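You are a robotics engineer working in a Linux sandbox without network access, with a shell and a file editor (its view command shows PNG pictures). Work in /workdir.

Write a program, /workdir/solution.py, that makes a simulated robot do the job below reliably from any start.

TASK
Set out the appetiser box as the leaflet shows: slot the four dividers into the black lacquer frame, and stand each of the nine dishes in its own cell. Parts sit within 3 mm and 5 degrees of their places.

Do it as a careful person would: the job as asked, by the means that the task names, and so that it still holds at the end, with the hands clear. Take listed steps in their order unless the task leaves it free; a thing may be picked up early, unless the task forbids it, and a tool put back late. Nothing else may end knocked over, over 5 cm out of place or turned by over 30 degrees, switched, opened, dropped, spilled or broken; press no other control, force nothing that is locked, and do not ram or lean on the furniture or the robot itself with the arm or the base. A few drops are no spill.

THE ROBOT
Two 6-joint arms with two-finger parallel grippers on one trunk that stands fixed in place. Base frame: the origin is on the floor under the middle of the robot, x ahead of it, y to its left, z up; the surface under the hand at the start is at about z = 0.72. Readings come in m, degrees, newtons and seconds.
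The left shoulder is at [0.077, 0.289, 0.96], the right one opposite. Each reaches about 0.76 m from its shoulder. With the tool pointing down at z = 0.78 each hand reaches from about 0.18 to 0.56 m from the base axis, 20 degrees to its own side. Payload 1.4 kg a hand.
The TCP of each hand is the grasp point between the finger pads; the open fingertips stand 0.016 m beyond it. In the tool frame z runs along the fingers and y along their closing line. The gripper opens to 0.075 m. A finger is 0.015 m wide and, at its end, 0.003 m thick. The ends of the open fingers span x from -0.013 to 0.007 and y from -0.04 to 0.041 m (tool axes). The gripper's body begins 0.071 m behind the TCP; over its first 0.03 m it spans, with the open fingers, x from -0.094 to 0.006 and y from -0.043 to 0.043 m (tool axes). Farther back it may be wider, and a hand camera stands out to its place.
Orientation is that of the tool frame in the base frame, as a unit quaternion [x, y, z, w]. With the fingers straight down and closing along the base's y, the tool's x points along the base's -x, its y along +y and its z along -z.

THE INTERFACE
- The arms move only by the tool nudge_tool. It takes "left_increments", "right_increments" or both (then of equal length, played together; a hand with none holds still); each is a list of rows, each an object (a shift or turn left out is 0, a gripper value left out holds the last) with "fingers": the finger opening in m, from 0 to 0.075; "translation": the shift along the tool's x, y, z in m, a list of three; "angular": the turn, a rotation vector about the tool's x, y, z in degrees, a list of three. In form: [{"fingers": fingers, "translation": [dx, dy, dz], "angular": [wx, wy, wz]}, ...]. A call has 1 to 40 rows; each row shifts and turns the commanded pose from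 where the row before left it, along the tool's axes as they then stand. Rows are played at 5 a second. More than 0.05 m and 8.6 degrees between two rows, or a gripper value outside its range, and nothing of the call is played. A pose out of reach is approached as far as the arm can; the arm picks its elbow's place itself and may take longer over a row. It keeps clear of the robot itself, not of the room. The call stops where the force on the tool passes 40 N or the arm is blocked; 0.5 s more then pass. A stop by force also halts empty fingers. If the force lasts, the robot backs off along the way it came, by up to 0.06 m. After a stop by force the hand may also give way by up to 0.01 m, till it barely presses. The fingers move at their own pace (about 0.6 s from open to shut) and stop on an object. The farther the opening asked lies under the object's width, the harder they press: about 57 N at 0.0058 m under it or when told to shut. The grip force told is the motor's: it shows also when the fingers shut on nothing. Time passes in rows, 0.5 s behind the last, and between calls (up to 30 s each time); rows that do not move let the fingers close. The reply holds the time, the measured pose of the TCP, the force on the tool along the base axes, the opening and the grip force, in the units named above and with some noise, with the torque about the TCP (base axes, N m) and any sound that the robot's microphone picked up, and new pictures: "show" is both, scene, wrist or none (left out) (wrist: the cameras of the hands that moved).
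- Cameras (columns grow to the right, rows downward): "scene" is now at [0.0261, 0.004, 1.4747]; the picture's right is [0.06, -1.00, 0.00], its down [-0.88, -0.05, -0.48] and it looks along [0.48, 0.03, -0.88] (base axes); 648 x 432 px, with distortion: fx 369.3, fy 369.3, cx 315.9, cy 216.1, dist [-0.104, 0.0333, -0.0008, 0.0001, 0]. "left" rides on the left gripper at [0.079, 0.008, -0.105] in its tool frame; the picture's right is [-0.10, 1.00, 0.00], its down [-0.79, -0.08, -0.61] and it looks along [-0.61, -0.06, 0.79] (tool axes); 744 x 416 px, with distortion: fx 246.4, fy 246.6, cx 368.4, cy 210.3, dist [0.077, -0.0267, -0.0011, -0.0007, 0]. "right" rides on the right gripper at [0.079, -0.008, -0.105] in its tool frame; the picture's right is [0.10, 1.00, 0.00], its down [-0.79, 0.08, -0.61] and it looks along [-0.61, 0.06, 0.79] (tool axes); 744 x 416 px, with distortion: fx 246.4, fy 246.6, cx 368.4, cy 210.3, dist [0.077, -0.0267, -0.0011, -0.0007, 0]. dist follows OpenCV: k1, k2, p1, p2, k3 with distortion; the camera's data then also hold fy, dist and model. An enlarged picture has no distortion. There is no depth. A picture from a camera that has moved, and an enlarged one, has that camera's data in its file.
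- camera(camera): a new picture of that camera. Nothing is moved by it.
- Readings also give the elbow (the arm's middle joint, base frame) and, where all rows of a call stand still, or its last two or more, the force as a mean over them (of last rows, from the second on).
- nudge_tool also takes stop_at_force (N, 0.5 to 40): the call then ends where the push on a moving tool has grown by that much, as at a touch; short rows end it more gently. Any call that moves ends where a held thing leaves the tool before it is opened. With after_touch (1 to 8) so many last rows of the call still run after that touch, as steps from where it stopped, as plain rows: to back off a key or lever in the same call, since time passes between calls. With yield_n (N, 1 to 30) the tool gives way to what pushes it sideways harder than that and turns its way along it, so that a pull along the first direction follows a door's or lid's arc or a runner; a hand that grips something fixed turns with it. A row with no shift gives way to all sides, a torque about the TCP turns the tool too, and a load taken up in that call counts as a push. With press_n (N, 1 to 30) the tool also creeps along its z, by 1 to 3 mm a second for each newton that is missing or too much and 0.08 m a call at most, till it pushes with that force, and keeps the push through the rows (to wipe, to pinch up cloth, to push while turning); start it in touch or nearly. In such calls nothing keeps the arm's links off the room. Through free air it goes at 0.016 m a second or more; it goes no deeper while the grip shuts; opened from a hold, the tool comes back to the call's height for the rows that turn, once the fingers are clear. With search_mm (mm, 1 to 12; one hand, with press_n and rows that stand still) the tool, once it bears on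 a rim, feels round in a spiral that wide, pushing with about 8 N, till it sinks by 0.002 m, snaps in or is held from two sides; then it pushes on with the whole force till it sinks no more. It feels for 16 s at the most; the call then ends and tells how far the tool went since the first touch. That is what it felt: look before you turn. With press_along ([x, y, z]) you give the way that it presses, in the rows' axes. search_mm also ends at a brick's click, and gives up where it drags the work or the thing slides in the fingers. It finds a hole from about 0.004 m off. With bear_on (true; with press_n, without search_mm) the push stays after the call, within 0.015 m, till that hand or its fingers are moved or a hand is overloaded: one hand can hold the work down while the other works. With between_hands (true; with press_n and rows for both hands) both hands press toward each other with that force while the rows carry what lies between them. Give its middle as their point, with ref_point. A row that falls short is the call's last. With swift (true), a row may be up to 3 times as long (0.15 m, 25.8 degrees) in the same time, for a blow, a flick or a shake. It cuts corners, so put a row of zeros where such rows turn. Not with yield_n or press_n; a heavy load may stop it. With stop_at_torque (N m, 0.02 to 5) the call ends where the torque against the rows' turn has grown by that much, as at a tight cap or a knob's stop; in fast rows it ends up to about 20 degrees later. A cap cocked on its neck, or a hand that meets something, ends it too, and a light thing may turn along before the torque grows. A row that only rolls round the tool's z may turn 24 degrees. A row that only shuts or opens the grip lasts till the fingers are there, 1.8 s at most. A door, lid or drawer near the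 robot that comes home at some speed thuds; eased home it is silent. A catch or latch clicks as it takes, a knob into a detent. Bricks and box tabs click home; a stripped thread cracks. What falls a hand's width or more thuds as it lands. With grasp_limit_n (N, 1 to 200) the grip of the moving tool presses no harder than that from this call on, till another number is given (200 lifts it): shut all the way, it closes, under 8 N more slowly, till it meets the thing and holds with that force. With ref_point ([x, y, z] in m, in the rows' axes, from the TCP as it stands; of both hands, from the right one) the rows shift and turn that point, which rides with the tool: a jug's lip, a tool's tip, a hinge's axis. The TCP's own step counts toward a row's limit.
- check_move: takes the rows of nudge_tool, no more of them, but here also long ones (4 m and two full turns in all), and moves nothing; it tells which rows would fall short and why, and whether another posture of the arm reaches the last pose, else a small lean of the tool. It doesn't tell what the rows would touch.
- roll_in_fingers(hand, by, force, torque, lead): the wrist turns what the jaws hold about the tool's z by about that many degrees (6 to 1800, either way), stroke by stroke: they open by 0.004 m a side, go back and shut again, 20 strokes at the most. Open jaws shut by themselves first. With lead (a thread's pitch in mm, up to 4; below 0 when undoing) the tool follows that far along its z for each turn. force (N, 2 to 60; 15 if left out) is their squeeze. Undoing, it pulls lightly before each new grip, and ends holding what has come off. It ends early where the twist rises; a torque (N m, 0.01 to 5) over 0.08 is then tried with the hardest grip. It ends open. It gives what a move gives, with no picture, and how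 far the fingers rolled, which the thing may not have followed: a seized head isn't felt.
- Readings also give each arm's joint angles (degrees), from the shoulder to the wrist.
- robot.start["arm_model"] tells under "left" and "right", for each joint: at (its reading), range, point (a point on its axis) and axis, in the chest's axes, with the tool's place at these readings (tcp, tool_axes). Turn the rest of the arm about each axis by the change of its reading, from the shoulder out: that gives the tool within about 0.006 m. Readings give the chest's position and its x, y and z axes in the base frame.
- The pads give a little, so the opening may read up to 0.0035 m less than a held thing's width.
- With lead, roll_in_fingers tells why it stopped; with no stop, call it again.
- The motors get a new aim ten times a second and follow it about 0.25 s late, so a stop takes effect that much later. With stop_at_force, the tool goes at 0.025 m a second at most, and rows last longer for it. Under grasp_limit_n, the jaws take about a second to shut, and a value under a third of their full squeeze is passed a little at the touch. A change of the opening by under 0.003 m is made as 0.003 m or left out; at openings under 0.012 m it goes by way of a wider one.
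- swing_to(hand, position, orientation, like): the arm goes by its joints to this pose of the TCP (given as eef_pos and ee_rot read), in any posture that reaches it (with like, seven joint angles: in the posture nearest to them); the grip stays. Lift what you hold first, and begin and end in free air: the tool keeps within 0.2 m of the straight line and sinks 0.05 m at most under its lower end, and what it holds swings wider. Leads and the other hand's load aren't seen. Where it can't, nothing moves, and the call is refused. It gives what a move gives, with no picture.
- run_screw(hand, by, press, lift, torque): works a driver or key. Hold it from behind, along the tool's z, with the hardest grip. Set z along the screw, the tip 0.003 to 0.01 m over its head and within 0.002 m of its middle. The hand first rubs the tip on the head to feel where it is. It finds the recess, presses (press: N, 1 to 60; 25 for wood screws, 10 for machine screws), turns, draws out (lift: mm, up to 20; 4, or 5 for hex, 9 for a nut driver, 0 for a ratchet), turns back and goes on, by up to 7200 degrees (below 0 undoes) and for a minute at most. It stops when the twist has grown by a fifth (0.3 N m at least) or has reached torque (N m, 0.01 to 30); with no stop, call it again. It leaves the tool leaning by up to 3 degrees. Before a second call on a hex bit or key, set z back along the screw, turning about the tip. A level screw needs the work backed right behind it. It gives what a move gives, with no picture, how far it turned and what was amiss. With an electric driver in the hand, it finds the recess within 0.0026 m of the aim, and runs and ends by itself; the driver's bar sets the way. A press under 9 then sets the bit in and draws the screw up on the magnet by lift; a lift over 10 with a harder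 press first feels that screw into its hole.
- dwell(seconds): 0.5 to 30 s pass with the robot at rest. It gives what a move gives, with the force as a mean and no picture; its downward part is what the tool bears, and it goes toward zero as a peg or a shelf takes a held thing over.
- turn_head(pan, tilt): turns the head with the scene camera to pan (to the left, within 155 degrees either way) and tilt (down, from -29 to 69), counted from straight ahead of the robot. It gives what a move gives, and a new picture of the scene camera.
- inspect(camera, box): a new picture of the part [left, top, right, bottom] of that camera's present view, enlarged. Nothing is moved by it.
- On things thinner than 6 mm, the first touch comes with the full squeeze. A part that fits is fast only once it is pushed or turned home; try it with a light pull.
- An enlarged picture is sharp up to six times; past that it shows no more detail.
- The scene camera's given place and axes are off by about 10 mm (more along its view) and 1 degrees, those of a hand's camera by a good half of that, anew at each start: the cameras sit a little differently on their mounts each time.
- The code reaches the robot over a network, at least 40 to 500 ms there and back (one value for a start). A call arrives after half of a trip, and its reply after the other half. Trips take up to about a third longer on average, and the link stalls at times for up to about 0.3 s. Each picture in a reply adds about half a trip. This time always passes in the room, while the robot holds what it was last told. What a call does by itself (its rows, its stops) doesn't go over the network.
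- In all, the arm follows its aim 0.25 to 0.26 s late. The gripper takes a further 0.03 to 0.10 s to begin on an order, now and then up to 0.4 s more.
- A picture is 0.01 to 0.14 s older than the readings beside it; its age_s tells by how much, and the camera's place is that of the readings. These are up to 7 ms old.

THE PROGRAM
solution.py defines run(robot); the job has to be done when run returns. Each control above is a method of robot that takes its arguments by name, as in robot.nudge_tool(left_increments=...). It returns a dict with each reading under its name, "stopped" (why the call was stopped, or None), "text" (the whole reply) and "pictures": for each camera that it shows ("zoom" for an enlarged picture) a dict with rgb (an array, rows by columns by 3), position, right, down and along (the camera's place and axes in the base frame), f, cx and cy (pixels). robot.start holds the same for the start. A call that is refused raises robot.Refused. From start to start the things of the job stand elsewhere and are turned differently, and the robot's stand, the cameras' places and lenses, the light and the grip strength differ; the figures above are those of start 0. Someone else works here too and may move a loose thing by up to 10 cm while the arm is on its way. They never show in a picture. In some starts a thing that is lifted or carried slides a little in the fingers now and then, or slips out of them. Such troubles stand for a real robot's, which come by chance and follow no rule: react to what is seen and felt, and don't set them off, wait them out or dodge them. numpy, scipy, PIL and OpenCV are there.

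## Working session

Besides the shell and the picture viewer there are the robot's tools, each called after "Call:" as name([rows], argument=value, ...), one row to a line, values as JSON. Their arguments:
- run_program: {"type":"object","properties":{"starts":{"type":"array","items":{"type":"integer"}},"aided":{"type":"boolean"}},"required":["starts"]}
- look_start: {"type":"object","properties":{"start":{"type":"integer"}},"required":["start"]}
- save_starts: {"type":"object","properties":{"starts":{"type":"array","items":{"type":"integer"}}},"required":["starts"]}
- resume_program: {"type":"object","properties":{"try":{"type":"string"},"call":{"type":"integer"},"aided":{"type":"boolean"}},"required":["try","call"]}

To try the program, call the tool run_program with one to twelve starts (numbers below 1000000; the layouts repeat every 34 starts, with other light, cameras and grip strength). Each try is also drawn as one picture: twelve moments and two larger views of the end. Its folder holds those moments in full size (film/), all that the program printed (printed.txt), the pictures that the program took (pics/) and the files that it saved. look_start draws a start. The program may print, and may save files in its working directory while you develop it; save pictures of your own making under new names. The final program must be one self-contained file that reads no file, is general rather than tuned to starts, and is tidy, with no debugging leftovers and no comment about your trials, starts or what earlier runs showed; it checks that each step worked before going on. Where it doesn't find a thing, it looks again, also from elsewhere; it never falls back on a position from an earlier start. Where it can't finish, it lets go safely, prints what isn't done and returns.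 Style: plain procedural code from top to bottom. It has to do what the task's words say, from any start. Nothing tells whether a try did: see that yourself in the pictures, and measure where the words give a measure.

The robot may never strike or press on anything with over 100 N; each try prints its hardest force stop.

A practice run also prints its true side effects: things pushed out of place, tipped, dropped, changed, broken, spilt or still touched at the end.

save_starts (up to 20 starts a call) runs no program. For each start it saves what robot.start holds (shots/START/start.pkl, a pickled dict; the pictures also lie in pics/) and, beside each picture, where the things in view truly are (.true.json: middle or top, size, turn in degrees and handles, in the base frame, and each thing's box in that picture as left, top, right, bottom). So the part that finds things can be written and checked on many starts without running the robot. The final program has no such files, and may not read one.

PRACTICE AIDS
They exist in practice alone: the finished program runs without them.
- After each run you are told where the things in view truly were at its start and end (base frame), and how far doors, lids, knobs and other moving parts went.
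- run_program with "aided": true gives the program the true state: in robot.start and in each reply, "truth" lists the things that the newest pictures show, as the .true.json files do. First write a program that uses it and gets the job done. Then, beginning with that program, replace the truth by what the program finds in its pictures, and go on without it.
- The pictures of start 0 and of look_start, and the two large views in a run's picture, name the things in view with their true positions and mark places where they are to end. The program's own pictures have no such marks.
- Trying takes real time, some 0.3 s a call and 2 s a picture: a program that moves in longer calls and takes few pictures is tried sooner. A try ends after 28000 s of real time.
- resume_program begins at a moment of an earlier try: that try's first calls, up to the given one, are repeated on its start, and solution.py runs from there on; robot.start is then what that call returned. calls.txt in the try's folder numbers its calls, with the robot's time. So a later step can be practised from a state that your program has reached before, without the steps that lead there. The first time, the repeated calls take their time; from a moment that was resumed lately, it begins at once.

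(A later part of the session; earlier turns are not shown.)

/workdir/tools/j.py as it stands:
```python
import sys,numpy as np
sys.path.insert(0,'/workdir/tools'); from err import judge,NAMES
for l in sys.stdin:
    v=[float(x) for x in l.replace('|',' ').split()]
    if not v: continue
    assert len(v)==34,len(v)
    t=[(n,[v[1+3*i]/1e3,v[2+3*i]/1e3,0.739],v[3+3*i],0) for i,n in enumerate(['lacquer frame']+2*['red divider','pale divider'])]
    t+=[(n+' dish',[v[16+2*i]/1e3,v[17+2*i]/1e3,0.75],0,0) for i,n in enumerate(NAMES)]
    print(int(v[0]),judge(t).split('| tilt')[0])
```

View /tmp/ends.png

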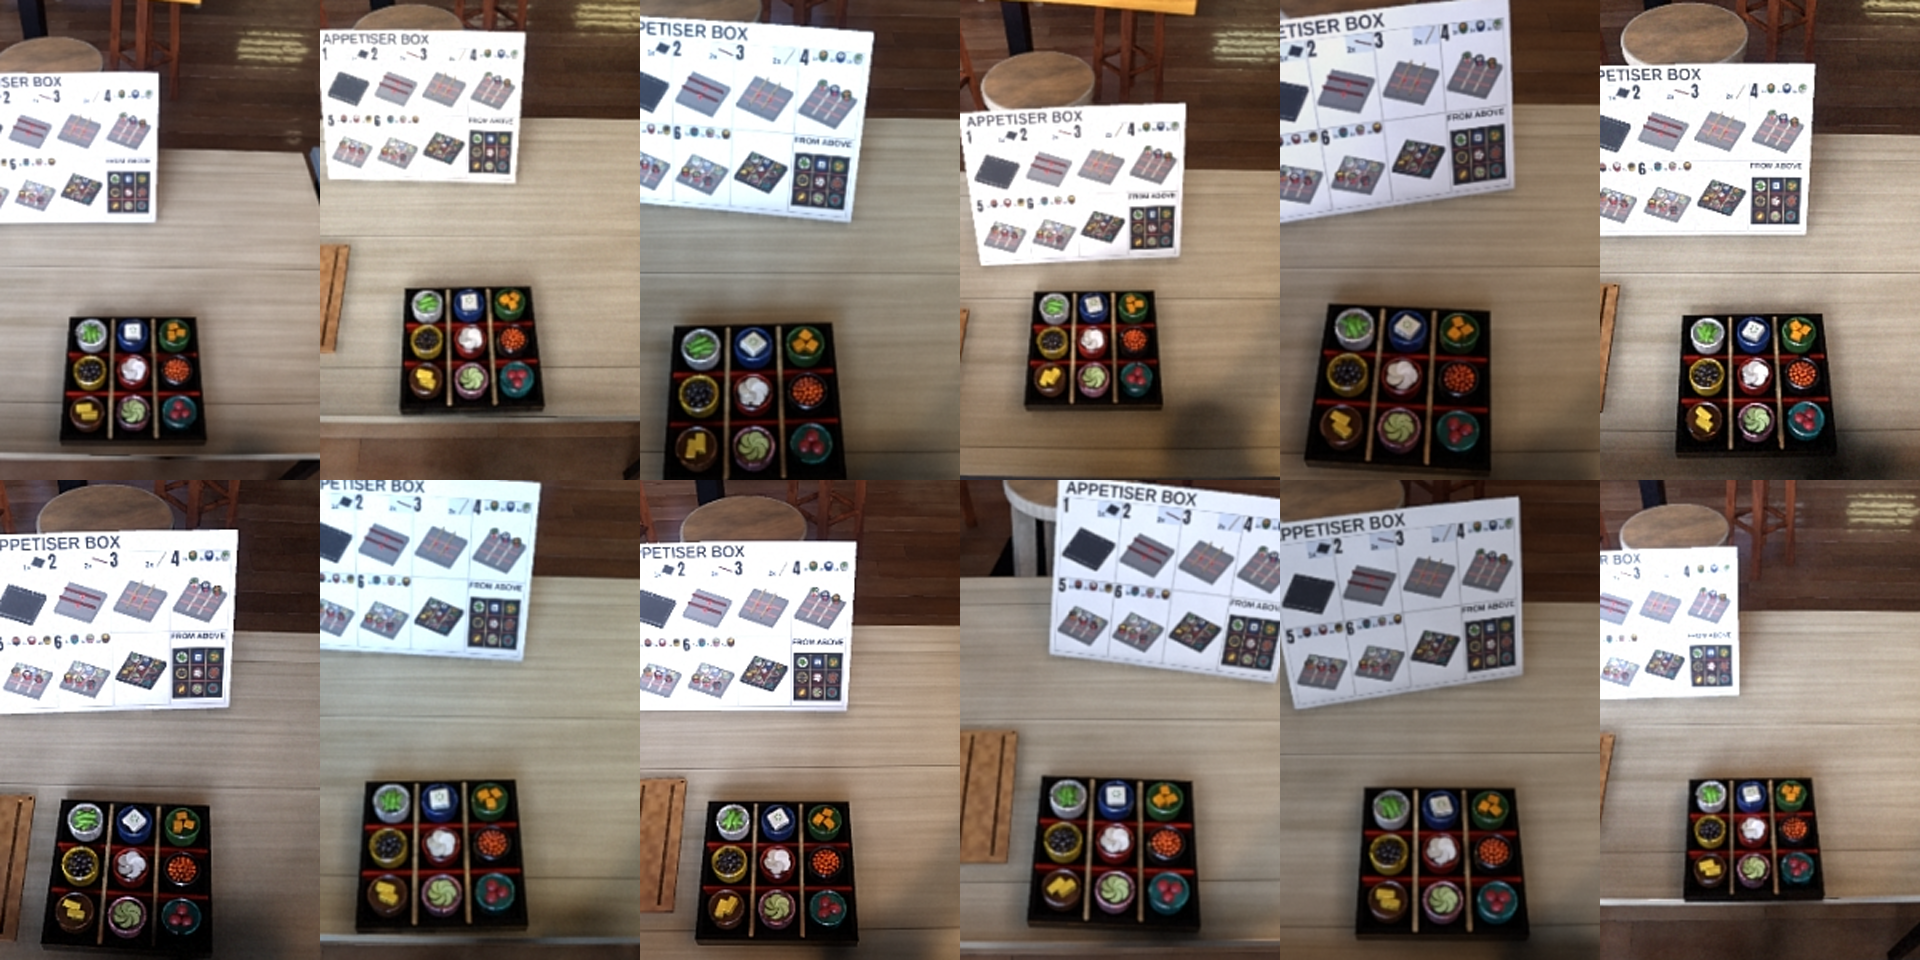

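Call:
run_program(starts=[252,253,254,255,256,257,258,259,260,261,262])

```text
start 252: the program ran to its end; ended at 781 s after 638 calls; force stops 0; side effects: none; picture: runs/055_start252/film.png
truly, at the start (base frame, m): lacquer frame middle [0.474, 0.075, 0.735], turned 88.0 degrees; red divider middle [0.39, 0.398, 0.735], turned 0.0 degrees; pale divider middle [0.39, 0.346, 0.735], turned 0.0 degrees; red divider middle [0.39, 0.294, 0.735], turned 0.0 degrees; pale divider middle [0.39, 0.242, 0.735], turned 0.0 degrees; edamame dish middle [0.361, -0.387, 0.742], turned -60.0 degrees; tofu dish middle [0.634, -0.214, 0.742], turned -93.0 degrees; pumpkin dish middle [0.472, -0.233, 0.742], turned 144.0 degrees; black bean dish middle [0.233, -0.403, 0.742], turned -174.0 degrees; radish dish middle [0.264, -0.037, 0.742], turned 56.0 degrees; roe dish middle [0.566, -0.101, 0.742], turned -118.0 degrees; omelette dish middle [0.231, -0.156, 0.742], turned 134.0 degrees; cucumber dish middle [0.664, -0.307, 0.742], turned 125.0 degrees; plum dish middle [0.464, -0.137, 0.742], turned -50.0 degrees
truly, at the end (base frame, m): lacquer frame middle [0.385, 0.004, 0.735], turned 92.0 degrees; red divider middle [0.349, 0.003, 0.739], turned -88.0 degrees; pale divider middle [0.385, 0.04, 0.739], turned 2.0 degrees; red divider middle [0.422, 0.005, 0.739], turned -88.0 degrees; pale divider middle [0.387, -0.033, 0.739], turned 2.0 degrees; edamame dish middle [0.458, 0.079, 0.75], turned 2.0 degrees; tofu dish middle [0.459, 0.006, 0.75], turned -63.0 degrees; pumpkin dish middle [0.461, -0.067, 0.75], turned 165.0 degrees; black bean dish middle [0.383, 0.077, 0.75], turned -160.0 degrees; radish dish middle [0.385, 0.004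, 0.75], turned 47.0 degrees; roe dish middle [0.387, -0.07, 0.75], turned -103.0 degrees; omelette dish middle [0.309, 0.074, 0.75], turned -130.0 degrees; cucumber dish middle [0.312, 0.001, 0.75], turned 177.0 degrees; plum dish middle [0.315, -0.072, 0.75], turned -29.0 degrees; lantern leaflet middle [0.33, -0.761, 0.873], turned 0.0 degrees
The four dividers are in and the nine dishes stand in their cells.

start 253: the program ran to its end; ended at 893 s after 631 calls; force stops 0; side effects: none; picture: runs/055_start253/film.png
truly, at the start (base frame, m): lacquer frame middle [0.521, 0.115, 0.735], turned -99.0 degrees; red divider middle [0.44, 0.448, 0.735], turned 0.0 degrees; pale divider middle [0.44, 0.396, 0.735], turned 0.0 degrees; red divider middle [0.44, 0.344, 0.735], turned 0.0 degrees; pale divider middle [0.44, 0.292, 0.735], turned 0.0 degrees; edamame dish middle [0.47, -0.178, 0.742], turned -164.0 degrees; tofu dish middle [0.582, -0.336, 0.742], turned 174.0 degrees; pumpkin dish middle [0.292, 0.119, 0.742], turned 121.0 degrees; black bean dish middle [0.45, -0.071, 0.742], turned -71.0 degrees; radish dish middle [0.316, -0.016, 0.742], turned 138.0 degrees; roe dish middle [0.655, -0.194, 0.742], turned 147.0 degrees; omelette dish middle [0.343, -0.123, 0.742], turned 174.0 degrees; cucumber dish middle [0.673, -0.098, 0.742], turned 154.0 degrees; plum dish middle [0.393, -0.303, 0.742], turned -21.0 degrees
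truly, at the end (base frame, m): lacquer frame middle [0.367, 0.002, 0.735], turned -90.0 degrees; red divider middle [0.331, 0.002, 0.739], turned -90.0 degrees; pale divider middle [0.368, 0.039, 0.739], turned 0.0 degrees; red divider middle [0.404, 0.002, 0.739], turned -90.0 degrees; pale divider middle [0.367, -0.035, 0.739], turned 0.0 degrees; edamame dish middle [0.439, 0.076, 0.75], turned -136.0 degrees; tofu dish middle [0.44, 0.001, 0.75], turned -144.0 degrees; pumpkin dish middle [0.441, -0.071, 0.75], turned 104.0 degrees; black bean dish middle [0.368, 0.077, 0.75], turned -51.0 degrees; radish dish middle [0.368, 0.002, 0.75], turned 135.0 degrees; roe dish middle [0.368, -0.071, 0.75], turned 170.0 degrees; omelette dish middle [0.295, 0.075, 0.75], turned -160.0 degrees; cucumber dish middle [0.294, 0.002, 0.75], turned -171.0 degrees; plum dish middle [0.295, -0.072, 0.75], turned 23.0 degrees; lantern leaflet middle [0.38, -0.711, 0.873], turned 0.0 degrees
The four dividers are in and the nine dishes stand in their cells.

start 254: the program ran to its end; ended at 1050 s after 735 calls; force stops 0; side effects: none; picture: runs/055_start254/film.png
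truly, at the start (base frame, m): lacquer frame middle [0.545, 0.125, 0.735], turned 165.0 degrees; red divider middle [0.49, 0.448, 0.735], turned 0.0 degrees; pale divider middle [0.49, 0.396, 0.735], turned 0.0 degrees; red divider middle [0.49, 0.344, 0.735], turned 0.0 degrees; pale divider middle [0.49, 0.292, 0.735], turned 0.0 degrees; edamame dish middle [0.635, -0.24, 0.742], turned 51.0 degrees; tofu dish middle [0.315, -0.305, 0.742], turned 30.0 degrees; pumpkin dish middle [0.349, 0.079, 0.742], turned -136.0 degrees; black bean dish middle [0.625, -0.11, 0.742], turned 100.0 degrees; radish dish middle [0.32, -0.082, 0.742], turned -117.0 degrees; roe dish middle [0.449, -0.176, 0.742], turned -117.0 degrees; omelette dish middle [0.46, -0.327, 0.742], turned 86.0 degrees; cucumber dish middle [0.685, -0.336, 0.742], turned -162.0 degrees; plum dish middle [0.474, -0.079, 0.742], turned -95.0 degrees
truly, at the end (base frame, m): lacquer frame middle [0.409, 0.005, 0.735], turned -180.0 degrees; red divider middle [0.373, 0.004, 0.739], turned -90.0 degrees; pale divider middle [0.409, 0.041, 0.739], turned -180.0 degrees; red divider middle [0.446, 0.005, 0.739], turned -90.0 degrees; pale divider middle [0.41, -0.032, 0.739], turned 0.0 degrees; edamame dish middle [0.482, 0.079, 0.75], turned 88.0 degrees; tofu dish middle [0.483, 0.005, 0.75], turned 28.0 degrees; pumpkin dish middle [0.483, -0.069, 0.75], turned -140.0 degrees; black bean dish middle [0.408, 0.077, 0.75], turned 129.0 degrees; radish dish middle [0.41, 0.004, 0.75], turned -116.0 degrees; roe dish middle [0.41, -0.069, 0.75], turned -100.0 degrees; omelette dish middle [0.336, 0.077, 0.75], turned 144.0 degrees; cucumber dish middle [0.336, 0.004, 0.75], turned -110.0 degrees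; plum dish middle [0.336, -0.069, 0.75], turned -82.0 degrees; lantern leaflet middle [0.43, -0.711, 0.873], turned 0.0 degrees
Setback: stopped in row 8 (left hand): the held thing left the tool; the commanded pose is now the measured one
Setback: the pale divider is not between the hands
Setback: stopped in row 5 (right hand): the held thing left the tool; the commanded pose is now the measured one
The four dividers are in and the nine dishes stand in their cells.

start 255: the program ran to its end; ended at 701 s after 563 calls; force stops 0; side effects: none; picture: runs/055_start255/film.png
truly, at the start (base frame, m): lacquer frame middle [0.48, 0.05, 0.735], turned -88.0 degrees; red divider middle [0.39, 0.398, 0.735], turned 0.0 degrees; pale divider middle [0.39, 0.346, 0.735], turned 0.0 degrees; red divider middle [0.39, 0.294, 0.735], turned 0.0 degrees; pale divider middle [0.39, 0.242, 0.735], turned 0.0 degrees; edamame dish middle [0.369, -0.172, 0.742], turned 73.0 degrees; tofu dish middle [0.442, -0.325, 0.742], turned 73.0 degrees; pumpkin dish middle [0.284, -0.058, 0.742], turned -24.0 degrees; black bean dish middle [0.235, 0.095, 0.742], turned -77.0 degrees; radish dish middle [0.577, -0.158, 0.742], turned -5.0 degrees; roe dish middle [0.62, -0.277, 0.742], turned -114.0 degrees; omelette dish middle [0.274, -0.234, 0.742], turned -111.0 degrees; cucumber dish middle [0.449, -0.216, 0.742], turned -173.0 degrees; plum dish middle [0.357, -0.275, 0.742], turned 99.0 degrees
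truly, at the end (base frame, m): lacquer frame middle [0.405, -0.002, 0.735], turned -90.0 degrees; red divider middle [0.368, -0.002, 0.739], turned -90.0 degrees; pale divider middle [0.405, 0.034, 0.739], turned 0.0 degrees; red divider middle [0.441, -0.003, 0.739], turned -90.0 degrees; pale divider middle [0.404, -0.039, 0.739], turned 0.0 degrees; edamame dish middle [0.479, 0.07, 0.75], turned 94.0 degrees; tofu dish middle [0.478, -0.003, 0.75], turned 113.0 degrees; pumpkin dish middle [0.477, -0.076, 0.75], turned -31.0 degrees; black bean dish middle [0.406, 0.07, 0.75], turned -63.0 degrees; radish dish middle [0.405, -0.003, 0.75], turned 20.0 degrees; roe dish middle [0.405, -0.076, 0.75], turned -84.0 degrees; omelette dish middle [0.332, 0.071, 0.75], turned -114.0 degrees; cucumber dish middle [0.332, -0.001, 0.75], turned -137.0 degrees; plum dish middle [0.33, -0.076, 0.75], turned 135.0 degrees; lantern leaflet middle [0.33, -0.761, 0.873], turned 0.0 degrees
The four dividers are in and the nine dishes stand in their cells.

start 256: the program ran to its end; ended at 862 s after 572 calls; force stops 0; side effects: none; picture: runs/055_start256/film.png
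truly, at the start (base frame, m): lacquer frame middle [0.547, -0.024, 0.735], turned -4.0 degrees; red divider middle [0.44, 0.298, 0.735], turned 0.0 degrees; pale divider middle [0.44, 0.246, 0.735], turned 0.0 degrees; red divider middle [0.44, 0.194, 0.735], turned 0.0 degrees; pale divider middle [0.44, 0.142, 0.735], turned 0.0 degrees; edamame dish middle [0.52, -0.484, 0.742], turned -89.0 degrees; tofu dish middle [0.262, -0.207, 0.742], turned -147.0 degrees; pumpkin dish middle [0.371, -0.211, 0.742], turned 118.0 degrees; black bean dish middle [0.602, -0.295, 0.742], turned -70.0 degrees; radish dish middle [0.369, -0.481, 0.742], turned 153.0 degrees; roe dish middle [0.273, -0.297, 0.742], turned 119.0 degrees; omelette dish middle [0.487, -0.273, 0.742], turned 173.0 degrees; cucumber dish middle [0.283, 0.035, 0.742], turned -143.0 degrees; plum dish middle [0.383, -0.326, 0.742], turned 155.0 degrees
truly, at the end (base frame, m): lacquer frame middle [0.401, -0.038, 0.735], turned -1.0 degrees; red divider middle [0.364, -0.037, 0.739], turned -91.0 degrees; pale divider middle [0.402, -0.001, 0.739], turned -1.0 degrees; red divider middle [0.437, -0.039, 0.739], turned -91.0 degrees; pale divider middle [0.4, -0.075, 0.739], turned -2.0 degrees; edamame dish middle [0.476, 0.034, 0.75], turned -27.0 degrees; tofu dish middle [0.474, -0.04, 0.75], turned 170.0 degrees; pumpkin dish middle [0.472, -0.113, 0.75], turned 126.0 degrees; black bean dish middle [0.402, 0.035, 0.75], turned -27.0 degrees; radish dish middle [0.401, -0.037, 0.75], turned -135.0 degrees; roe dish middle [0.4, -0.111, 0.75], turned -127.0 degrees; omelette dish middle [0.328, 0.038, 0.75], turned -138.0 degrees; cucumber dish middle [0.328, -0.038, 0.75], turned -145.0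 degrees; plum dish middle [0.326, -0.11, 0.75], turned -163.0 degrees; sushi boat leaflet middle [0.43, 0.741, 0.873], turned 180.0 degrees
Setback: the roe dish has gone from under the hand
The four dividers are in and the nine dishes stand in their cells.

start 257: the program ran to its end; ended at 958 s after 654 calls; force stops 0; side effects: none; picture: runs/055_start257/film.png
truly, at the start (base frame, m): lacquer frame middle [0.497, 0.116, 0.735], turned -111.0 degrees; red divider middle [0.54, 0.448, 0.735], turned 0.0 degrees; pale divider middle [0.54, 0.396, 0.735], turned 0.0 degrees; red divider middle [0.54, 0.344, 0.735], turned 0.0 degrees; pale divider middle [0.54, 0.292, 0.735], turned 0.0 degrees; edamame dish middle [0.475, -0.262, 0.742], turned -176.0 degrees; tofu dish middle [0.47, -0.117, 0.742], turned 147.0 degrees; pumpkin dish middle [0.733, -0.037, 0.742], turned -134.0 degrees; black bean dish middle [0.513, -0.402, 0.742], turned 148.0 degrees; radish dish middle [0.663, -0.305, 0.742], turned -23.0 degrees; roe dish middle [0.587, -0.188, 0.742], turned -167.0 degrees; omelette dish middle [0.383, -0.238, 0.742], turned -45.0 degrees; cucumber dish middle [0.62, -0.105, 0.742], turned 85.0 degrees; plum dish middle [0.382, -0.151, 0.742], turned 65.0 degrees
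truly, at the end (base frame, m): lacquer frame middle [0.429, 0.018, 0.735], turned -87.0 degrees; red divider middle [0.393, 0.016, 0.739], turned -88.0 degrees; pale divider middle [0.428, 0.055, 0.739], turned 3.0 degrees; red divider middle [0.466, 0.02, 0.739], turned -87.0 degrees; pale divider middle [0.431, -0.019, 0.739], turned 3.0 degrees; edamame dish middle [0.5, 0.094, 0.75], turned -139.0 degrees; tofu dish middle [0.504, 0.022, 0.75], turned 160.0 degrees; pumpkin dish middle [0.506, -0.052, 0.75], turned -78.0 degrees; black bean dish middle [0.427, 0.092, 0.75], turned -153.0 degrees; radish dish middle [0.43, 0.019, 0.75], turned 18.0 degrees; roe dish middle [0.432, -0.056, 0.75], turned -146.0 degrees; omelette dish middle [0.353, 0.088, 0.75], turned -3.0 degrees; cucumber dish middle [0.356, 0.014, 0.75], turned 113.0 degrees; plum dish middle [0.36, -0.059, 0.75], turned 79.0 degrees; lantern leaflet middle [0.48, -0.711, 0.873], turned 0.0 degrees
Setback: the pumpkin dish has gone from under the hand
The four dividers are in and the nine dishes stand in their cells.

start 258: the program ran to its end; ended at 760 s after 612 calls; force stops 0; side effects: none; picture: runs/055_start258/film.png
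truly, at the start (base frame, m): lacquer frame middle [0.55, 0.051, 0.735], turned -153.0 degrees; red divider middle [0.44, 0.398, 0.735], turned 0.0 degrees; pale divider middle [0.44, 0.346, 0.735], turned 0.0 degrees; red divider middle [0.44, 0.294, 0.735], turned 0.0 degrees; pale divider middle [0.44, 0.242, 0.735], turned 0.0 degrees; edamame dish middle [0.336, -0.078, 0.742], turned -49.0 degrees; tofu dish middle [0.62, -0.205, 0.742], turned 146.0 degrees; pumpkin dish middle [0.275, 0.096, 0.742], turned 116.0 degrees; black bean dish middle [0.521, -0.274, 0.742], turned -65.0 degrees; radish dish middle [0.341, -0.392, 0.742], turned 84.0 degrees; roe dish middle [0.575, -0.408, 0.742], turned 154.0 degrees; omelette dish middle [0.259, -0.243, 0.742], turned 158.0 degrees; cucumber dish middle [0.486, -0.17, 0.742], turned -67.0 degrees; plum dish middle [0.392, -0.31, 0.742], turned 174.0 degrees
truly, at the end (base frame, m): lacquer frame middle [0.38, 0.005, 0.735], turned 180.0 degrees; red divider middle [0.343, 0.005, 0.739], turned -90.0 degrees; pale divider middle [0.38, 0.042, 0.739], turned 0.0 degrees; red divider middle [0.417, 0.005, 0.739], turned -90.0 degrees; pale divider middle [0.38, -0.031, 0.739], turned 0.0 degrees; edamame dish middle [0.453, 0.078, 0.75], turned -44.0 degrees; tofu dish middle [0.454, 0.005, 0.75], turned 175.0 degrees; pumpkin dish middle [0.453, -0.068, 0.75], turned 136.0 degrees; black bean dish middle [0.381, 0.078, 0.75], turned -19.0 degrees; radish dish middle [0.379, 0.005, 0.75], turned 145.0 degrees; roe dish middle [0.38, -0.068, 0.75], turned -158.0 degrees; omelette dish middle [0.308, 0.079, 0.75], turned 150.0 degrees; cucumber dish middle [0.307, 0.006, 0.75], turned -33.0 degrees; plum dish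 middle [0.308, -0.068, 0.75], turned -142.0 degrees; lantern leaflet middle [0.38, -0.761, 0.873], turned 0.0 degrees
The four dividers are in and the nine dishes stand in their cells.

start 259: the program ran to its end; ended at 785 s after 558 calls; force stops 0; side effects: none; picture: runs/055_start259/film.png
truly, at the start (base frame, m): lacquer frame middle [0.516, -0.033, 0.735], turned -87.0 degrees; red divider middle [0.44, 0.298, 0.735], turned 0.0 degrees; pale divider middle [0.44, 0.246, 0.735], turned 0.0 degrees; red divider middle [0.44, 0.194, 0.735], turned 0.0 degrees; pale divider middle [0.44, 0.142, 0.735], turned 0.0 degrees; edamame dish middle [0.29, -0.24, 0.742], turned 114.0 degrees; tofu dish middle [0.61, -0.279, 0.742], turned -52.0 degrees; pumpkin dish middle [0.622, -0.476, 0.742], turned 103.0 degrees; black bean dish middle [0.735, -0.278, 0.742], turned 29.0 degrees; radish dish middle [0.317, -0.049, 0.742], turned -6.0 degrees; roe dish middle [0.509, -0.419, 0.742], turned 125.0 degrees; omelette dish middle [0.498, -0.302, 0.742], turned -180.0 degrees; cucumber dish middle [0.488, -0.221, 0.742], turned -56.0 degrees; plum dish middle [0.366, -0.486, 0.742], turned -86.0 degrees; lantern leaflet middle [0.38, -0.861, 0.873], turned 0.0 degrees
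truly, at the end (base frame, m): lacquer frame middle [0.388, -0.036, 0.735], turned -90.0 degrees; red divider middle [0.351, -0.036, 0.739], turned -90.0 degrees; pale divider middle [0.388, 0.001, 0.739], turned 0.0 degrees; red divider middle [0.425, -0.036, 0.739], turned -90.0 degrees; pale divider middle [0.388, -0.073, 0.739], turned 0.0 degrees; edamame dish middle [0.461, 0.036, 0.75], turned 90.0 degrees; tofu dish middle [0.461, -0.037, 0.75], turned -21.0 degrees; pumpkin dish middle [0.46, -0.111, 0.75], turned 147.0 degrees; black bean dish middle [0.39, 0.037, 0.75], turned 75.0 degrees; radish dish middle [0.389, -0.035, 0.75], turned -12.0 degrees; roe dish middle [0.388, -0.11, 0.75], turned 172.0 degrees; omelette dish middle [0.316, 0.037, 0.75], turned -125.0 degrees; cucumber dish middle [0.316, -0.036, 0.75], turned -19.0 degrees; plum dish middle [0.316, -0.109, 0.75], turned -15.0 degrees; sushi boat leaflet middle [0.43, 0.741, 0.873], turned 180.0 degrees
The four dividers are in and the nine dishes stand in their cells.

start 260: the program ran to its end; ended at 772 s after 589 calls; force stops 0; side effects: none; picture: runs/055_start260/film.png
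truly, at the start (base frame, m): lacquer frame middle [0.467, -0.026, 0.735], turned 94.0 degrees; red divider middle [0.44, 0.298, 0.735], turned 0.0 degrees; pale divider middle [0.44, 0.246, 0.735], turned 0.0 degrees; red divider middle [0.44, 0.194, 0.735], turned 0.0 degrees; pale divider middle [0.44, 0.142, 0.735], turned 0.0 degrees; edamame dish middle [0.281, -0.341, 0.742], turned -7.0 degrees; tofu dish middle [0.555, -0.207, 0.742], turned 112.0 degrees; pumpkin dish middle [0.438, -0.24, 0.742], turned -11.0 degrees; black bean dish middle [0.409, -0.539, 0.742], turned 64.0 degrees; radish dish middle [0.664, -0.325, 0.742], turned -62.0 degrees; roe dish middle [0.632, -0.502, 0.742], turned 159.0 degrees; omelette dish middle [0.514, -0.374, 0.742], turned -1.0 degrees; cucumber dish middle [0.277, -0.169, 0.742], turned -53.0 degrees; plum dish middle [0.425, -0.366, 0.742], turned -77.0 degrees
truly, at the end (base frame, m): lacquer frame middle [0.375, -0.035, 0.735], turned 89.0 degrees; red divider middle [0.338, -0.034, 0.739], turned -91.0 degrees; pale divider middle [0.376, 0.002, 0.739], turned -1.0 degrees; red divider middle [0.411, -0.036, 0.739], turned -91.0 degrees; pale divider middle [0.373, -0.072, 0.739], turned -2.0 degrees; edamame dish middle [0.45, 0.036, 0.75], turned 4.0 degrees; tofu dish middle [0.448, -0.038, 0.75], turned 135.0 degrees; pumpkin dish middle [0.447, -0.111, 0.75], turned 6.0 degrees; black bean dish middle [0.377, 0.038, 0.75], turned 143.0 degrees; radish dish middle [0.376, -0.035, 0.75], turned -20.0 degrees; roe dish middle [0.374, -0.109, 0.75], turned -152.0 degrees; omelette dish middle [0.302, 0.04, 0.75], turned 61.0 degrees; cucumber dish middle [0.302, -0.034, 0.75], turned -35.0 degrees; plum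 dish middle [0.3, -0.107, 0.75], turned -29.0 degrees; sushi boat leaflet middle [0.43, 0.741, 0.873], turned 180.0 degrees
The four dividers are in and the nine dishes stand in their cells.

start 261: the program ran to its end; ended at 911 s after 584 calls; force stops 0; side effects: none; picture: runs/055_start261/film.png
truly, at the start (base frame, m): lacquer frame middle [0.533, -0.088, 0.735], turned -88.0 degrees; red divider middle [0.44, 0.348, 0.735], turned 0.0 degrees; pale divider middle [0.44, 0.296, 0.735], turned 0.0 degrees; red divider middle [0.44, 0.244, 0.735], turned 0.0 degrees; pale divider middle [0.44, 0.192, 0.735], turned 0.0 degrees; edamame dish middle [0.271, -0.283, 0.742], turned -176.0 degrees; tofu dish middle [0.598, -0.394, 0.742], turned 166.0 degrees; pumpkin dish middle [0.251, -0.201, 0.742], turned -80.0 degrees; black bean dish middle [0.311, -0.085, 0.742], turned 64.0 degrees; radish dish middle [0.269, -0.357, 0.742], turned 82.0 degrees; roe dish middle [0.441, -0.277, 0.742], turned -33.0 degrees; omelette dish middle [0.286, -0.472, 0.742], turned 113.0 degrees; cucumber dish middle [0.561, -0.3, 0.742], turned -149.0 degrees; plum dish middle [0.409, -0.411, 0.742], turned 179.0 degrees
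truly, at the end (base frame, m): lacquer frame middle [0.368, -0.037, 0.735], turned -89.0 degrees; red divider middle [0.332, -0.037, 0.739], turned -89.0 degrees; pale divider middle [0.367, 0.0, 0.739], turned 1.0 degrees; red divider middle [0.405, -0.036, 0.739], turned -89.0 degrees; pale divider middle [0.37, -0.074, 0.739], turned 1.0 degrees; edamame dish middle [0.441, 0.038, 0.75], turned -179.0 degrees; tofu dish middle [0.441, -0.035, 0.75], turned -150.0 degrees; pumpkin dish middle [0.444, -0.107, 0.75], turned -120.0 degrees; black bean dish middle [0.366, 0.039, 0.75], turned 72.0 degrees; radish dish middle [0.369, -0.037, 0.75], turned 97.0 degrees; roe dish middle [0.371, -0.11, 0.75], turned -5.0 degrees; omelette dish middle [0.294, 0.035, 0.75], turned -159.0 degrees; cucumber dish middle [0.294, -0.038, 0.75], turned -101.0 degrees; plum dish middle [0.297, -0.112, 0.75], turned -125.0 degrees; lantern leaflet middle [0.38, -0.811, 0.873], turned 0.0 degrees; sushi boat leaflet middle [0.43, 0.791, 0.873], turned 180.0 degrees
Setback: the edamame dish has gone from under the hand
The four dividers are in and the nine dishes stand in their cells.

start 262: the program ran to its end; ended at 871 s after 647 calls; force stops 0; side effects: none; picture: runs/055_start262/film.png
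truly, at the start (base frame, m): lacquer frame middle [0.667, -0.016, 0.735], turned 90.0 degrees; red divider middle [0.54, 0.348, 0.735], turned 0.0 degrees; pale divider middle [0.54, 0.296, 0.735], turned 0.0 degrees; red divider middle [0.54, 0.244, 0.735], turned 0.0 degrees; pale divider middle [0.54, 0.192, 0.735], turned 0.0 degrees; edamame dish middle [0.664, -0.444, 0.742], turned 93.0 degrees; tofu dish middle [0.524, -0.216, 0.742], turned -34.0 degrees; pumpkin dish middle [0.437, -0.11, 0.742], turned -110.0 degrees; black bean dish middle [0.605, -0.335, 0.742], turned 37.0 degrees; radish dish middle [0.56, -0.423, 0.742], turned -145.0 degrees; roe dish middle [0.729, -0.211, 0.742], turned -157.0 degrees; omelette dish middle [0.399, -0.23, 0.742], turned -157.0 degrees; cucumber dish middle [0.413, 0.015, 0.742], turned 151.0 degrees; plum dish middle [0.424, -0.387, 0.742], turned -6.0 degrees
truly, at the end (base frame, m): lacquer frame middle [0.414, -0.029, 0.735], turned 92.0 degrees; red divider middle [0.377, -0.03, 0.739], turned -88.0 degrees; pale divider middle [0.412, 0.009, 0.739], turned 2.0 degrees; red divider middle [0.451, -0.028, 0.739], turned -88.0 degrees; pale divider middle [0.415, -0.065, 0.739], turned 2.0 degrees; edamame dish middle [0.486, 0.046, 0.75], turned 116.0 degrees; tofu dish middle [0.488, -0.026, 0.75], turned -12.0 degrees; pumpkin dish middle [0.489, -0.1, 0.75], turned -110.0 degrees; black bean dish middle [0.411, 0.046, 0.75], turned 83.0 degrees; radish dish middle [0.416, -0.028, 0.75], turned -95.0 degrees; roe dish middle [0.417, -0.102, 0.75], turned -66.0 degrees; omelette dish middle [0.338, 0.042, 0.75], turned -119.0 degrees; cucumber dish middle [0.342, -0.031, 0.75], turned 160.0 degrees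; plum dish middle [0.343, -0.104, 0.75], turned 42.0 degrees
Setback: the cucumber dish has gone from under the hand
The four dividers are in and the nine dishes stand in their cells.
```

```bash
cd /workdir && python3 tools/j.py <<'E'
252 385 4 92 349 3 -88 385 40 2 422 5 -88 387 -33 2 | 458 79 459 6 461 -67 383 77 385 4 387 -70 309 74 312 1 315 -72
253 367 2 -90 331 2 -90 368 39 0 404 2 -90 367 -35 0 | 439 76 440 1 441 -71 368 77 368 2 368 -71 295 75 294 2 295 -72
254 409 5 -180 373 4 -90 409 41 -180 446 5 -90 410 -32 0 | 482 79 483 5 483 -69 408 77 410 4 410 -69 336 77 336 4 336 -69
255 405 -2 -90 368 -2 -90 405 34 0 441 -3 -90 404 -39 0 | 479 70 478 -3 477 -76 406 70 405 -3 405 -76 332 71 332 -1 330 -76
256 401 -38 -1 364 -37 -91 402 -1 -1 437 -39 -91 400 -75 -2 | 476 34 474 -40 472 -113 402 35 401 -37 400 -111 328 38 328 -38 326 -110
257 429 18 -87 393 16 -88 428 55 3 466 20 -87 431 -19 3 | 500 94 504 22 506 -52 427 92 430 19 432 -56 353 88 356 14 360 -59
258 380 5 180 343 5 -90 380 42 0 417 5 -90 380 -31 0 | 453 78 454 5 453 -68 381 78 379 5 380 -68 308 79 307 6 308 -68
259 388 -36 -90 351 -36 -90 388 1 0 425 -36 -90 388 -73 0 | 461 36 461 -37 460 -111 390 37 389 -35 388 -110 316 37 316 -36 316 -109
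260 375 -35 89 338 -34 -91 376 2 -1 411 -36 -91 373 -72 -2 | 450 36 448 -38 447 -111 377 38 376 -35 374 -109 302 40 302 -34 300 -107
261 368 -37 -89 332 -37 -89 367 0 1 405 -36 -89 370 -74 1 | 441 38 441 -35 444 -107 366 39 369 -37 371 -110 294 35 294 -38 297 -112
262 414 -29 92 377 -30 -88 412 9 2 451 -28 -88 415 -65 2 | 486 46 488 -26 489 -100 411 46 416 -28 417 -102 338 42 342 -31 343 -104
E
grep -H Setback runs/05[345]_*/printed.txt | sed -E 's/.*start([0-9]+).*Setback: /\1 /; s/the (black )?[a-z]+ (dish|divider)/\2/; s/stopped in row [0-9]+ //' | cut -c1-60 | awk '{s=$1;$1="";c[$0]=c[$0]" "s} END{for(k in c)print k":"c[k]}'
cmp solution.py final_v1.py && cmp solution.py runs/055_start262/solution.py && echo same; grep -n "#" solution.py | grep -v -- "-----"
```

```text
252 dish max 2.4 (edamame) mean 0.8 | 4 bars max 1.4 mm 0 deg 
253 dish max 1.9 (black bean) mean 1.2 | 4 bars max 1.1 mm 0 deg 
254 dish max 1.7 (black bean) mean 1.1 | 4 bars max 1.2 mm 0 deg 
255 dish max 1.8 (plum) mean 1.2 | 4 bars max 1.2 mm 0 deg 
256 dish max 1.7 (omelette) mean 0.8 | 4 bars max 0.8 mm 1 deg 
257 dish max 2.0 (black bean) mean 1.2 | 4 bars max 1.0 mm 1 deg 
258 dish max 1.5 (omelette) mean 0.9 | 4 bars max 0.7 mm 0 deg 
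259 dish max 2.1 (pumpkin) mean 1.4 | 4 bars max 0.3 mm 0 deg 
260 dish max 1.8 (tofu) mean 1.0 | 4 bars max 1.4 mm 1 deg 
261 dish max 2.8 (black bean) mean 1.4 | 4 bars max 1.4 mm 0 deg 
262 dish max 2.2 (radish) mean 1.2 | 4 bars max 1.5 mm 0 deg 
 dish does not stand in its cell: 248
 dish has gone from under the hand: 232 235 236 237 239 241 243 244 249 256 257 261 262
 divider is not where it was: 240
 (right hand): the held thing left the tool; the commande: 239 243 254
 divider is not between the hands: 254
 (left hand): the held thing left the tool; the commanded: 242 254
 dish is not between the fingers: 237 239
same
311:EDGE_BIAS = 0.5  # pixels by which blur may move all edges of a picture outward or inward
470:FINGER_CORNERS = np.array([  # in the tool's axes, y counted outward from the pad
623:# Each slot is a colour, the turn of the divider in the frame and how far to its left the groove lies.
833:DISH_COLOURS = {  # lightness, redness and yellowness of the food, then of the bowl; in the leaflet's order
843:BAR_ON_CORK = {"red": [(0, 4, -2)], "pale": [(5, 0, 0), (0, -6, -3)]}  # mixes of those in which a divider stands out
1028:WORK_AREA = np.array([[0.355, -0.045, -0.2], [0.435, 0.025, 0.2]])  # least and most x, y and turn
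```

View /workdir/runs/055_start254/film.png

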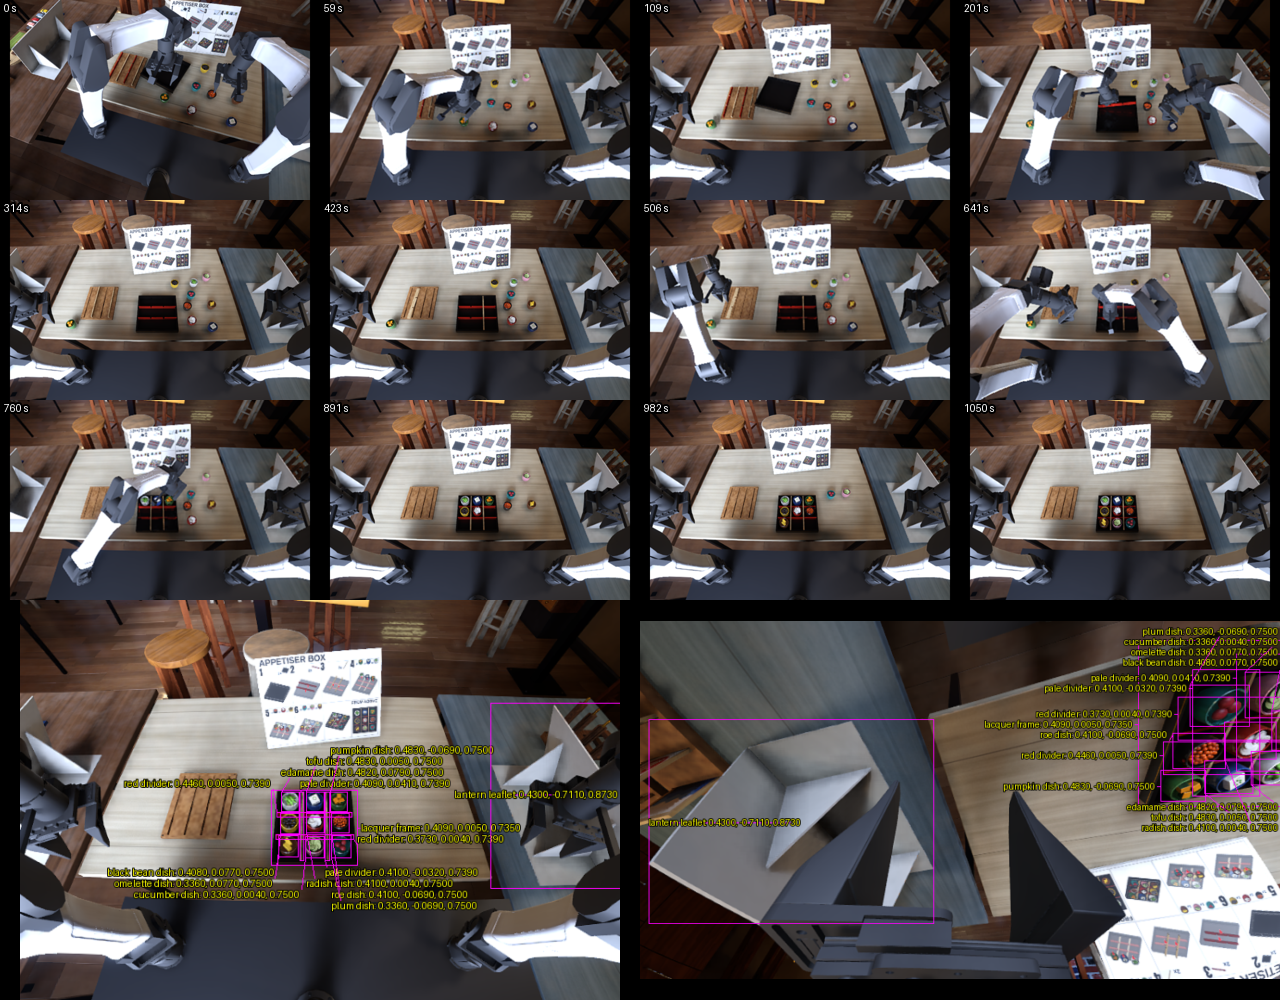

